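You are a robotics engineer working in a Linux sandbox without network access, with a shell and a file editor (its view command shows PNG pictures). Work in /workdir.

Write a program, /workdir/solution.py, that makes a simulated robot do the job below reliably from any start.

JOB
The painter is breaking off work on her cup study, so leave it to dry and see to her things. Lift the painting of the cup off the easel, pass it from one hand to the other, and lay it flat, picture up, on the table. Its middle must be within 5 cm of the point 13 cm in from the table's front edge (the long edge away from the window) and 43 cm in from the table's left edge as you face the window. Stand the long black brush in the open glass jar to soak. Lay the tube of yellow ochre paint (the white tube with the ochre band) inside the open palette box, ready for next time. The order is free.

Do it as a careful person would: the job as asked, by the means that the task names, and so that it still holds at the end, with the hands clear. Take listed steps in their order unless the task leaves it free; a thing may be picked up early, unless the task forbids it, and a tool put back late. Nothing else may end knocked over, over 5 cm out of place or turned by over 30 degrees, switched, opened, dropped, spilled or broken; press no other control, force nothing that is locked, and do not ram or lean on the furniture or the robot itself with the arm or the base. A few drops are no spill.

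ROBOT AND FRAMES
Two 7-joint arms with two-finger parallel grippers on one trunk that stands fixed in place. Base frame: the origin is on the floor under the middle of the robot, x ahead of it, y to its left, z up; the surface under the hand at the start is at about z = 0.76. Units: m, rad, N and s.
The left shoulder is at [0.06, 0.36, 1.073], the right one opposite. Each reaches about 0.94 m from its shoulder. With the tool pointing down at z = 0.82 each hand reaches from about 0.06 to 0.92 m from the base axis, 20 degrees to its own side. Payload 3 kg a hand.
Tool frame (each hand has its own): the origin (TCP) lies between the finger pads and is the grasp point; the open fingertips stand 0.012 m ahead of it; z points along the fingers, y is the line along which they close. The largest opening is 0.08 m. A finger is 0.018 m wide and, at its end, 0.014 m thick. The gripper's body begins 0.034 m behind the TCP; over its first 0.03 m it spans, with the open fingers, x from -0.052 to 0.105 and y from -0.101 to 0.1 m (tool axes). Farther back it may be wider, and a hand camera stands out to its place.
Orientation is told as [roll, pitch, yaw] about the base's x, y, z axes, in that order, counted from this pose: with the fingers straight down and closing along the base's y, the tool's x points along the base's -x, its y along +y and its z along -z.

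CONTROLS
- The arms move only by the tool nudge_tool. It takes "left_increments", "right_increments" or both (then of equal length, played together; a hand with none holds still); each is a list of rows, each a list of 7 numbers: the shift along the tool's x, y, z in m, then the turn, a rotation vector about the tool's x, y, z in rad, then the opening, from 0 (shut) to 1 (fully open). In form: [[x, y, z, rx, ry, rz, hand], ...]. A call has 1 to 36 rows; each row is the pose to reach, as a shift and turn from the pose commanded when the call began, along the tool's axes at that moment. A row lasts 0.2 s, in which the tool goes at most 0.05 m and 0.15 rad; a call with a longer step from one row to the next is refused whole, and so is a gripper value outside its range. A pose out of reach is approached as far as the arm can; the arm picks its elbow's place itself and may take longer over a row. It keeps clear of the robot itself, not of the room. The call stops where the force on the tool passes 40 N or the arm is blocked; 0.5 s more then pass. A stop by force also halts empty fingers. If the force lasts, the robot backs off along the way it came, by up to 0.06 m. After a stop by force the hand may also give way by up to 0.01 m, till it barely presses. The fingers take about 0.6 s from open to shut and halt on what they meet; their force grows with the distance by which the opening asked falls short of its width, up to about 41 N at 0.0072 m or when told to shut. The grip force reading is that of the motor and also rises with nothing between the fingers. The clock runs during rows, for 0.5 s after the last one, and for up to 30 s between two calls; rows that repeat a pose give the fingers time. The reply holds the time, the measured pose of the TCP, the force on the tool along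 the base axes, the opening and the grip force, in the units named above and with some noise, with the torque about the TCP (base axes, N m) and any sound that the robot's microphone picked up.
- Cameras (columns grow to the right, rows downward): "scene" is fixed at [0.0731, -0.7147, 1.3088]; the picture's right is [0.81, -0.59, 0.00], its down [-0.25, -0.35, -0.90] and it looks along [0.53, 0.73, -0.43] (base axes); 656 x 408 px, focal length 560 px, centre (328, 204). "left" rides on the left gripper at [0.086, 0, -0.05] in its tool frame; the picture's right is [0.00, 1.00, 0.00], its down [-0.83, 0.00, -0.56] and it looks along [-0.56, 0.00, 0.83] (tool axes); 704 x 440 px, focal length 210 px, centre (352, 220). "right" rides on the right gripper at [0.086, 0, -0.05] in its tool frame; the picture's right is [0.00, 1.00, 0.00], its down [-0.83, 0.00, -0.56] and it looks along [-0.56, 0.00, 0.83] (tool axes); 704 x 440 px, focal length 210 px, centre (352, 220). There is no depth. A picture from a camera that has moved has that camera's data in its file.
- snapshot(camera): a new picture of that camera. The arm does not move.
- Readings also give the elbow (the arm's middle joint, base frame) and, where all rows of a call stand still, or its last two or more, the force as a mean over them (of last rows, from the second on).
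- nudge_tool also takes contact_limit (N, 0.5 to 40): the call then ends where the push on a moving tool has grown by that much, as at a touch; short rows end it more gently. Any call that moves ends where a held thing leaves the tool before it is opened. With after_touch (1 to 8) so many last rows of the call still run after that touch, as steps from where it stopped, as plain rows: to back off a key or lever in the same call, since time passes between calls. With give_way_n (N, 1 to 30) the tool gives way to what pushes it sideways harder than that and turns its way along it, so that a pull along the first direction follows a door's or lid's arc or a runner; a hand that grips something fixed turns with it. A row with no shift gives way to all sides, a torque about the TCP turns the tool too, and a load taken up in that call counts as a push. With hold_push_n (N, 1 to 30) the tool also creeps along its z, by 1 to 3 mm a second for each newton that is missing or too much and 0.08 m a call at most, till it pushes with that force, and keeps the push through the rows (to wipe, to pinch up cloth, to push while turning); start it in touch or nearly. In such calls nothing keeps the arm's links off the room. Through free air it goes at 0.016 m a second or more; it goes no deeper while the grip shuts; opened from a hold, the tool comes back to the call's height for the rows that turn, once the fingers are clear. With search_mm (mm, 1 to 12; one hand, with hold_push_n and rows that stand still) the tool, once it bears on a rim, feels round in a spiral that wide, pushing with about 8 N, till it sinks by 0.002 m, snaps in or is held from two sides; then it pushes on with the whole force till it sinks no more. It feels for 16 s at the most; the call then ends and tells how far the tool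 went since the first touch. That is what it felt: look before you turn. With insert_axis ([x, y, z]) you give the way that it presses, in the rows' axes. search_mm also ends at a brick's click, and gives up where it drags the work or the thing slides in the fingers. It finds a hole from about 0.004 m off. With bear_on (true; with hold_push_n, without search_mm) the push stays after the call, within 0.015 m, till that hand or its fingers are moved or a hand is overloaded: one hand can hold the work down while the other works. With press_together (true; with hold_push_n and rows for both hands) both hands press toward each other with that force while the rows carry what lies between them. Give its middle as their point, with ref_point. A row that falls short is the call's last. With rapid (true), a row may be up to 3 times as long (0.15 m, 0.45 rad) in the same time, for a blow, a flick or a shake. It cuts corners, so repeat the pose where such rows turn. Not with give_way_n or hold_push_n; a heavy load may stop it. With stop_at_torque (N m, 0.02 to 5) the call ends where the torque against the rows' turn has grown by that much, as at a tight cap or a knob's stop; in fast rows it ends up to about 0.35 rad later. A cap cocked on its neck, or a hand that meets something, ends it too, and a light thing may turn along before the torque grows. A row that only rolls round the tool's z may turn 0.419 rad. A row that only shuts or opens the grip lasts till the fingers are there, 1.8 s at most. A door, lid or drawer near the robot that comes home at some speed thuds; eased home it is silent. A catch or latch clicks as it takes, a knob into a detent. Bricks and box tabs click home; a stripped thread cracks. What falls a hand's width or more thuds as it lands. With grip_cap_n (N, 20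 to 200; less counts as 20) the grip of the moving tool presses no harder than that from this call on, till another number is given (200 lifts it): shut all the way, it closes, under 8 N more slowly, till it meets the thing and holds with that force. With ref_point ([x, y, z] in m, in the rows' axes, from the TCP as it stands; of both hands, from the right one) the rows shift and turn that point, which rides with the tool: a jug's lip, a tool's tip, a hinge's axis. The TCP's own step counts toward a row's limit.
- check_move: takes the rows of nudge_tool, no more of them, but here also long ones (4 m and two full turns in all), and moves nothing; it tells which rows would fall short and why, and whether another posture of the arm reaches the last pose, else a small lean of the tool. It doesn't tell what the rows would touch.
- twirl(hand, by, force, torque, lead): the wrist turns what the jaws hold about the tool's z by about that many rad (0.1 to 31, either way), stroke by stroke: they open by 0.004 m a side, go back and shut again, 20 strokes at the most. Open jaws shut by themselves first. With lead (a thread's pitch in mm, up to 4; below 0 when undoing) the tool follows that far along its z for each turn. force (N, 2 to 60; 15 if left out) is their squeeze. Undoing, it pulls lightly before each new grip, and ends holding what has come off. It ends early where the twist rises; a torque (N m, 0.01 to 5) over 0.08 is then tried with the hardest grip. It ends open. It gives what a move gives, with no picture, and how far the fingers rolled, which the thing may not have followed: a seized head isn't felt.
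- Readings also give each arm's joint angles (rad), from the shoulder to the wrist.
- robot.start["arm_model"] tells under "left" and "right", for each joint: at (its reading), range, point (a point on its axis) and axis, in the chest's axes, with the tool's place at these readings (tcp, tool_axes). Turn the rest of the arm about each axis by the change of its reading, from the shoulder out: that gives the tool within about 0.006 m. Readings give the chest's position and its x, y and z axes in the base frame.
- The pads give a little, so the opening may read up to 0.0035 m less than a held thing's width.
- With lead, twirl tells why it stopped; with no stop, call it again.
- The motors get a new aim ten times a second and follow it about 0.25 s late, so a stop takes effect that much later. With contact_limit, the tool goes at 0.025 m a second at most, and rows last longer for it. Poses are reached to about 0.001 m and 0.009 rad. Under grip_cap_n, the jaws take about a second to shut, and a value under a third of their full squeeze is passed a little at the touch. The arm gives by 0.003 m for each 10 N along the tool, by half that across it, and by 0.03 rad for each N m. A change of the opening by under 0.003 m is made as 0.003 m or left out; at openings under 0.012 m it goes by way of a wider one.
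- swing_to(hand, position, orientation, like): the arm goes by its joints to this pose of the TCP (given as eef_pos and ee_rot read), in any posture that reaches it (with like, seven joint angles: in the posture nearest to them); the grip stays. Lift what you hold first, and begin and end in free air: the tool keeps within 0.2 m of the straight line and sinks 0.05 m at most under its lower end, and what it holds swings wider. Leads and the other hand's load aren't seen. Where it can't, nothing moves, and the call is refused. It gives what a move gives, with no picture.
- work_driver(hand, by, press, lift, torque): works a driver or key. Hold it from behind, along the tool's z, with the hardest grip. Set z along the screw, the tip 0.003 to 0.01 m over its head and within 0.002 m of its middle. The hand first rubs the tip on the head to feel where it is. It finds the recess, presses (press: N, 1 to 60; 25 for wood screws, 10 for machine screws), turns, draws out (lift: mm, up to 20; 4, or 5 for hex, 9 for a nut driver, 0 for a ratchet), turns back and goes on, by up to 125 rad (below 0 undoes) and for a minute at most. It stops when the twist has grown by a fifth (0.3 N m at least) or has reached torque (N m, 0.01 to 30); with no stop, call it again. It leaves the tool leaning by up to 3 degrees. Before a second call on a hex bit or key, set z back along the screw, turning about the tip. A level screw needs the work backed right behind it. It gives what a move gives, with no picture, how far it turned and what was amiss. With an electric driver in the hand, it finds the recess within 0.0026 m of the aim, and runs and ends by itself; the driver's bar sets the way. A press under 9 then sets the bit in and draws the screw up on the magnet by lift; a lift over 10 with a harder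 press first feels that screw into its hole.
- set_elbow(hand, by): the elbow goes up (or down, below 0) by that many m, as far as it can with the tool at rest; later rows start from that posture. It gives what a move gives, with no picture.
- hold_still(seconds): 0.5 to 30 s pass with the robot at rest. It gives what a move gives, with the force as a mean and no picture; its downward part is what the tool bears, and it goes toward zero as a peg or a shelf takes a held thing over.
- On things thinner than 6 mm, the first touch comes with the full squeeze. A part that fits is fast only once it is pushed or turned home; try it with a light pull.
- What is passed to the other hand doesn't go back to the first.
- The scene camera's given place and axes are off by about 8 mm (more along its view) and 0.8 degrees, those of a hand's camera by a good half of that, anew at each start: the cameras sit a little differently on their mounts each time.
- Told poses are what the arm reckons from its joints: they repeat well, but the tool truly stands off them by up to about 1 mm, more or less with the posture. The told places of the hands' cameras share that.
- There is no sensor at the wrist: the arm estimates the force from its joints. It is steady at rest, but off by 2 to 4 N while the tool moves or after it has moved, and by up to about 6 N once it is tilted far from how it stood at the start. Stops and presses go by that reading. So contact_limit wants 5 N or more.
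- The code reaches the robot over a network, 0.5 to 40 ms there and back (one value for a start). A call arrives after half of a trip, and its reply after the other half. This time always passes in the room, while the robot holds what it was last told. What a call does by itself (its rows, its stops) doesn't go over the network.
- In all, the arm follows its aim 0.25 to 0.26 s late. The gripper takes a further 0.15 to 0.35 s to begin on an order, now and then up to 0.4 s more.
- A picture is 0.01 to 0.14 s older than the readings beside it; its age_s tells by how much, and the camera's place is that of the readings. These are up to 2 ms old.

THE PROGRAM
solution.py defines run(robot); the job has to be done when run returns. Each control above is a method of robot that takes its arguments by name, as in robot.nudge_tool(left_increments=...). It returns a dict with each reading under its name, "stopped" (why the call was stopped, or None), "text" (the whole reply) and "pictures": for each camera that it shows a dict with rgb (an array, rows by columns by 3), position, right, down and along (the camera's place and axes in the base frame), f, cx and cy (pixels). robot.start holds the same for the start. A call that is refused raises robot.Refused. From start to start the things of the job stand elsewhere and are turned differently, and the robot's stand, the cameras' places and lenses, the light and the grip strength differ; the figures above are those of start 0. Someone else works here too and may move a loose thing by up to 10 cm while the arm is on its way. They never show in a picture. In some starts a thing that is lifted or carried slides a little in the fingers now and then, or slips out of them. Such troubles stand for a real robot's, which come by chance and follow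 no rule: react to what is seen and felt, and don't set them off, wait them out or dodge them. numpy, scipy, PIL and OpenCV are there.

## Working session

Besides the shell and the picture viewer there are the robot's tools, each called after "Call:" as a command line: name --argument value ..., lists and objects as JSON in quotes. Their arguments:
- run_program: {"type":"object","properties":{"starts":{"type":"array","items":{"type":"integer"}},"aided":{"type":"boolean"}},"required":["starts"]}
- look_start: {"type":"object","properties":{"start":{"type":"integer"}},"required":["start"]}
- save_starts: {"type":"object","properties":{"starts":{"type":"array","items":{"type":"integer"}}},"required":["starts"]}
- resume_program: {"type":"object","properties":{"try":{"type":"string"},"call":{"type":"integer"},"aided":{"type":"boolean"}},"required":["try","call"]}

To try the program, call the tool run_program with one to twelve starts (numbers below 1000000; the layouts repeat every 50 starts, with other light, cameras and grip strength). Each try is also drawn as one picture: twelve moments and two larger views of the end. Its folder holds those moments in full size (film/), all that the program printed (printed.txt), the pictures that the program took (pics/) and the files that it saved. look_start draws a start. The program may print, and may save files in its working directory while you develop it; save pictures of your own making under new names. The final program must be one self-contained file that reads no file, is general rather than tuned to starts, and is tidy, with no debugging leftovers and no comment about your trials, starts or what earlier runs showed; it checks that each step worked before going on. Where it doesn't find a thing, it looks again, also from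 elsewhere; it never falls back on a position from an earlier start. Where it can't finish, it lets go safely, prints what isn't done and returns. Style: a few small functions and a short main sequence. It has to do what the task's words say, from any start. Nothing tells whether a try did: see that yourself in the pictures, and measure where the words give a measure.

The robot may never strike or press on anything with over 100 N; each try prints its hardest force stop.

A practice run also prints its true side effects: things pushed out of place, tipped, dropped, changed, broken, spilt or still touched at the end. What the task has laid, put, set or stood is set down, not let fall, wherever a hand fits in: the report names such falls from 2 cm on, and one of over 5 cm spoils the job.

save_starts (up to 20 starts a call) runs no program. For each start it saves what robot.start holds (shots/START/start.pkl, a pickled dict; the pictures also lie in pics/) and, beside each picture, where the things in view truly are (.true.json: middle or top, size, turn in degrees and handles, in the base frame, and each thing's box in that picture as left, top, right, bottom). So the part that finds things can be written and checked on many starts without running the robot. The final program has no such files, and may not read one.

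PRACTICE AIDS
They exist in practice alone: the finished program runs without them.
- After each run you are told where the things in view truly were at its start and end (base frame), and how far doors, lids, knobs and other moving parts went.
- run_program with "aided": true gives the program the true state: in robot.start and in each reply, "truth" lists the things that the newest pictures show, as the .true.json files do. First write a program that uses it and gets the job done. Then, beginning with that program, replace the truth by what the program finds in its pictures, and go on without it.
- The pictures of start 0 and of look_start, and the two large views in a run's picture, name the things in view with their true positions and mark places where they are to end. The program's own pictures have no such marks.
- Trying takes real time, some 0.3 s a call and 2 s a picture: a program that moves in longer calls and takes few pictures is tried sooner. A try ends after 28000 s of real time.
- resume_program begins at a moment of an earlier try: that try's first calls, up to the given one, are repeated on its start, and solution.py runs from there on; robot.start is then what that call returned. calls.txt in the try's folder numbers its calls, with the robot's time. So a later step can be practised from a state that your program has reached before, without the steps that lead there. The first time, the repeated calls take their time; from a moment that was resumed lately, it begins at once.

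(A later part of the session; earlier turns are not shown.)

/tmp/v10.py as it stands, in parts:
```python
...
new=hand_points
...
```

View /workdir/runs/040_start5401/film.png

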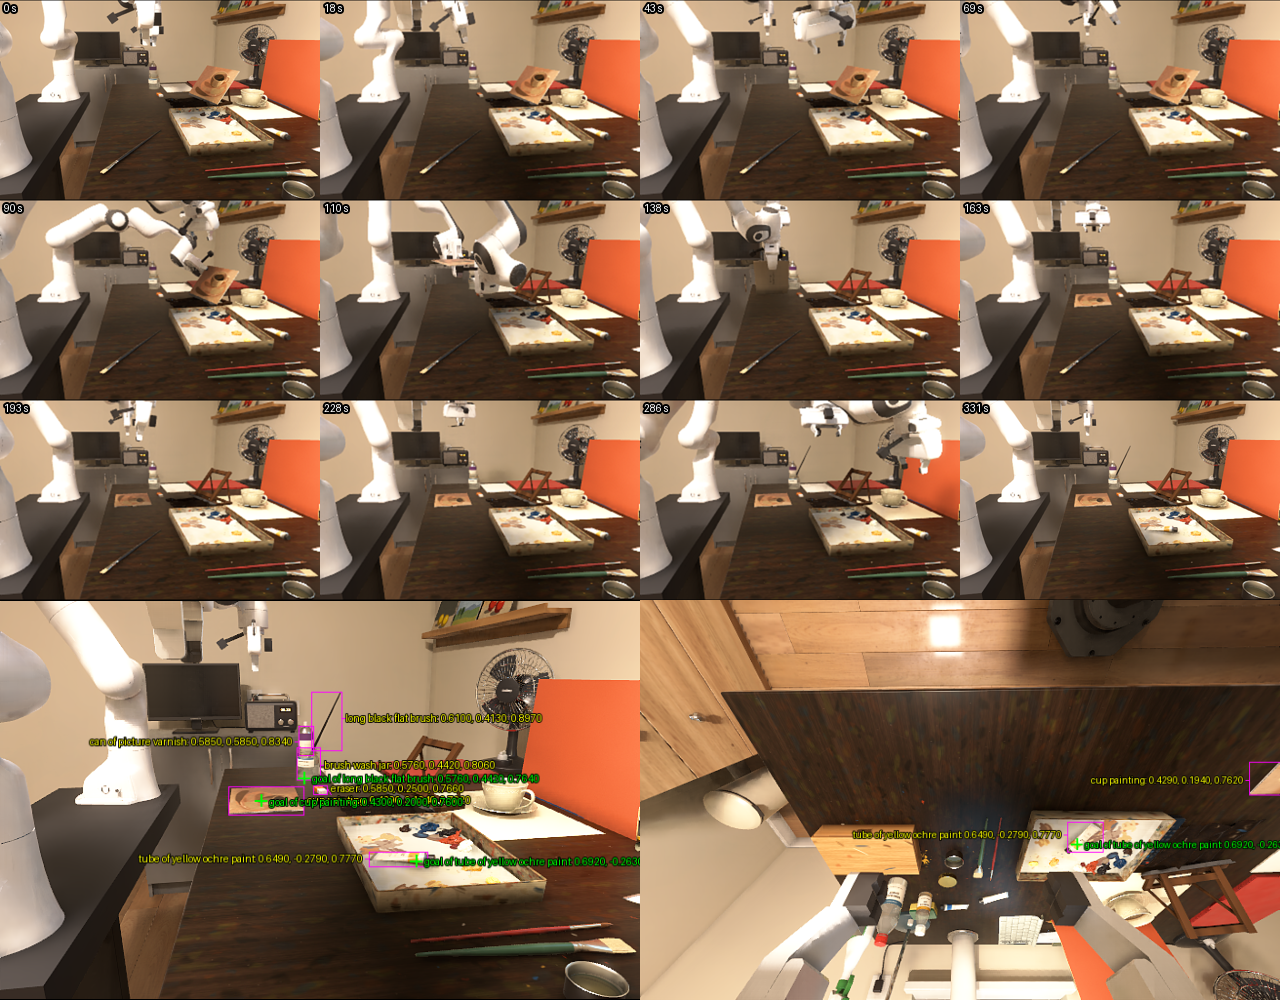

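```bash
cd /workdir && cmp solution.py runs/040_start5401/solution.py && echo same; head -3 runs/040_start5283/calls.txt | cut -c1-200; for d in runs/040_*; do echo "$d: $(grep -ci 'stop' $d/calls.txt) stop lines"; done; echo; grep -n 'grip_cap' runs/040_start5283/calls.txt | cut -c1-160; echo; tail -45 runs/040_start5401/calls.txt | cut -c1-170; python3 - <<'E'
import numpy as np
p={5026:((.384,.193),(.38,-.2)),5078:((.384,.297),(.38,-.1)),5130:((.382,.3),(.38,-.1)),5181:((.383,.298),(.38,-.1)),5232:((.384,.199),(.38,-.2)),5283:((.383,.246),(.38,-.15)),5334:((.382,.247),(.38,-.15)),5385:((.382,.298),(.38,-.1)),5401:((.429,.194),(.43,-.2)),5457:((.383,.245),(.38,-.15)),5512:((.383,.247),(.38,-.15)),5594:((.43,.247),(.43,-.15))}
print({k:round(1000*np.hypot(a[0]-e[0],a[1]-e[1]-.4),1) for k,(a,e) in p.items()})
E
```

```text
same
1 2.3 s swing_to
2 3.2 s nudge_tool
3 5.5 s swing_to
runs/040_start5026: 0 stop lines
runs/040_start5078: 0 stop lines
runs/040_start5130: 0 stop lines
runs/040_start5181: 0 stop lines
runs/040_start5232: 0 stop lines
runs/040_start5283: 0 stop lines
runs/040_start5334: 0 stop lines
runs/040_start5385: 0 stop lines
runs/040_start5401: 0 stop lines
runs/040_start5457: 0 stop lines
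runs/040_start5512: 0 stop lines
runs/040_start5594: 0 stop lines


183 257.8 s hold_still
184 257.8 s snapshot
185 260.9 s swing_to
186 262.8 s nudge_tool
187 265.6 s swing_to
188 267.5 s nudge_tool
189 267.5 s check_move
190 270.8 s nudge_tool
191 271.8 s hold_still
192 271.8 s snapshot
193 271.8 s check_move
194 274.1 s nudge_tool
195 275.1 s hold_still
196 275.1 s snapshot
197 276.9 s check_move
198 279.6 s nudge_tool
199 280.6 s hold_still
200 280.6 s snapshot
201 282.3 s check_move
202 286.4 s nudge_tool
203 287.9 s check_move
204 287.9 s check_move
205 293.6 s nudge_tool
206 294.7 s nudge_tool
207 295.7 s hold_still
208 295.8 s snapshot
209 297.1 s nudge_tool
210 299.4 s nudge_tool
211 303.1 s nudge_tool
212 304.7 s nudge_tool
213 307.1 s nudge_tool
214 308.1 s hold_still
215 308.2 s snapshot
216 311.0 s nudge_tool
217 312.5 s nudge_tool
218 314.2 s nudge_tool
219 314.2 s check_move
220 319.1 s nudge_tool
221 320.1 s hold_still
222 320.2 s snapshot
223 321.2 s nudge_tool
224 324.1 s swing_to
225 326.6 s nudge_tool
226 329.6 s swing_to
227 330.8 s nudge_tool
{5026: np.float64(8.1), 5078: np.float64(5.0), 5130: np.float64(2.0), 5181: np.float64(3.6), 5232: np.float64(4.1), 5283: np.float64(5.0), 5334: np.float64(3.6), 5385: np.float64(2.8), 5401: np.float64(6.1), 5457: np.float64(5.8), 5512: np.float64(4.2), 5594: np.float64(3.0)}
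```

View /workdir/runs/040_start5283/film.png

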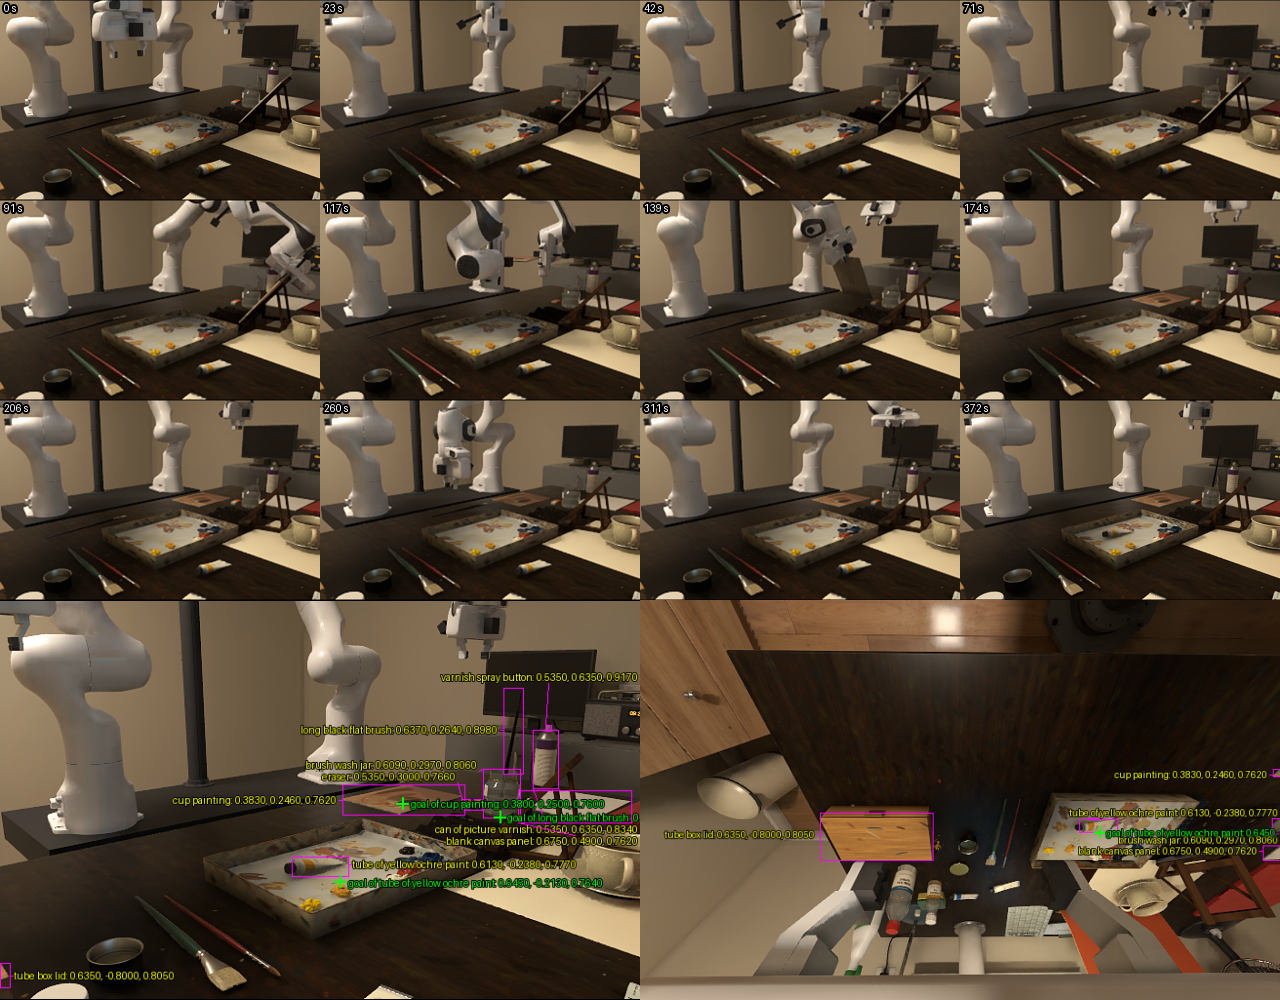

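```bash
cd /workdir && python3 - <<'E'
from PIL import Image, ImageDraw
import glob
fs=[sorted(glob.glob(d+'/film/*.png'))[-1] for d in sorted(glob.glob('runs/040_*'))]
ims=[Image.open(f).convert('RGB') for f in fs]
w,h=ims[0].size
S=Image.new('RGB',(w*3,h*4))
for k,(f,i) in enumerate(zip(fs,ims)):
    ImageDraw.Draw(i).text((4,4),f.split('/')[1],fill='yellow')
    S.paste(i,(k%3*w,k//3*h))
S.save('view/ends040.png'); print(S.size)
E
```

```text
(1920, 1600)
```

View /workdir/view/ends040.png

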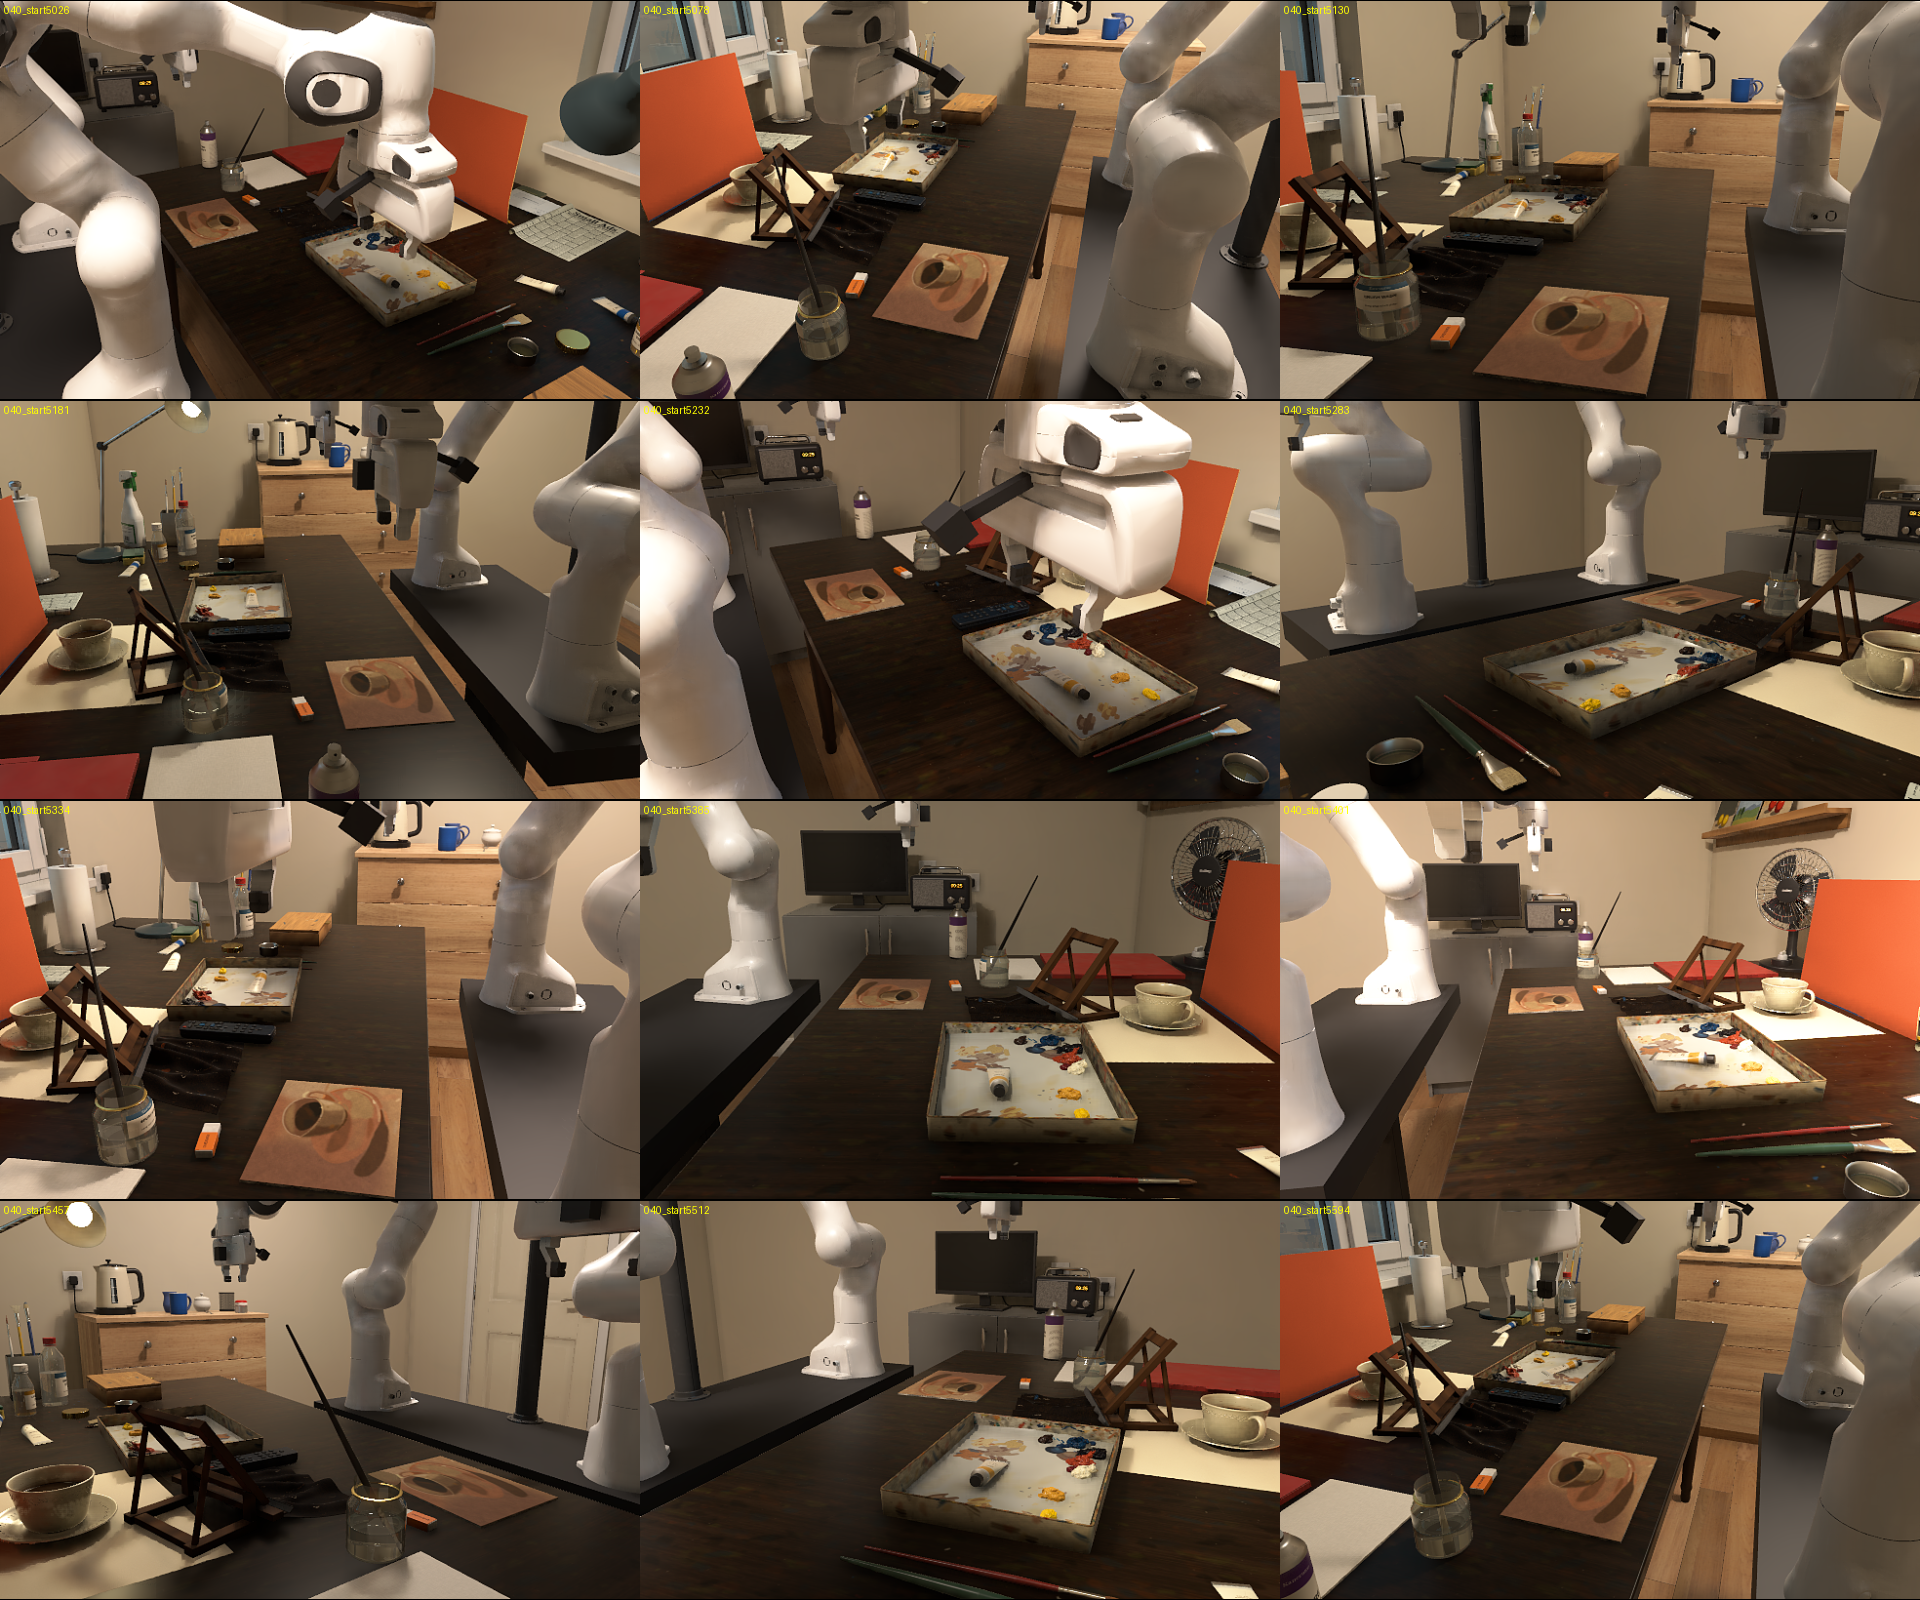

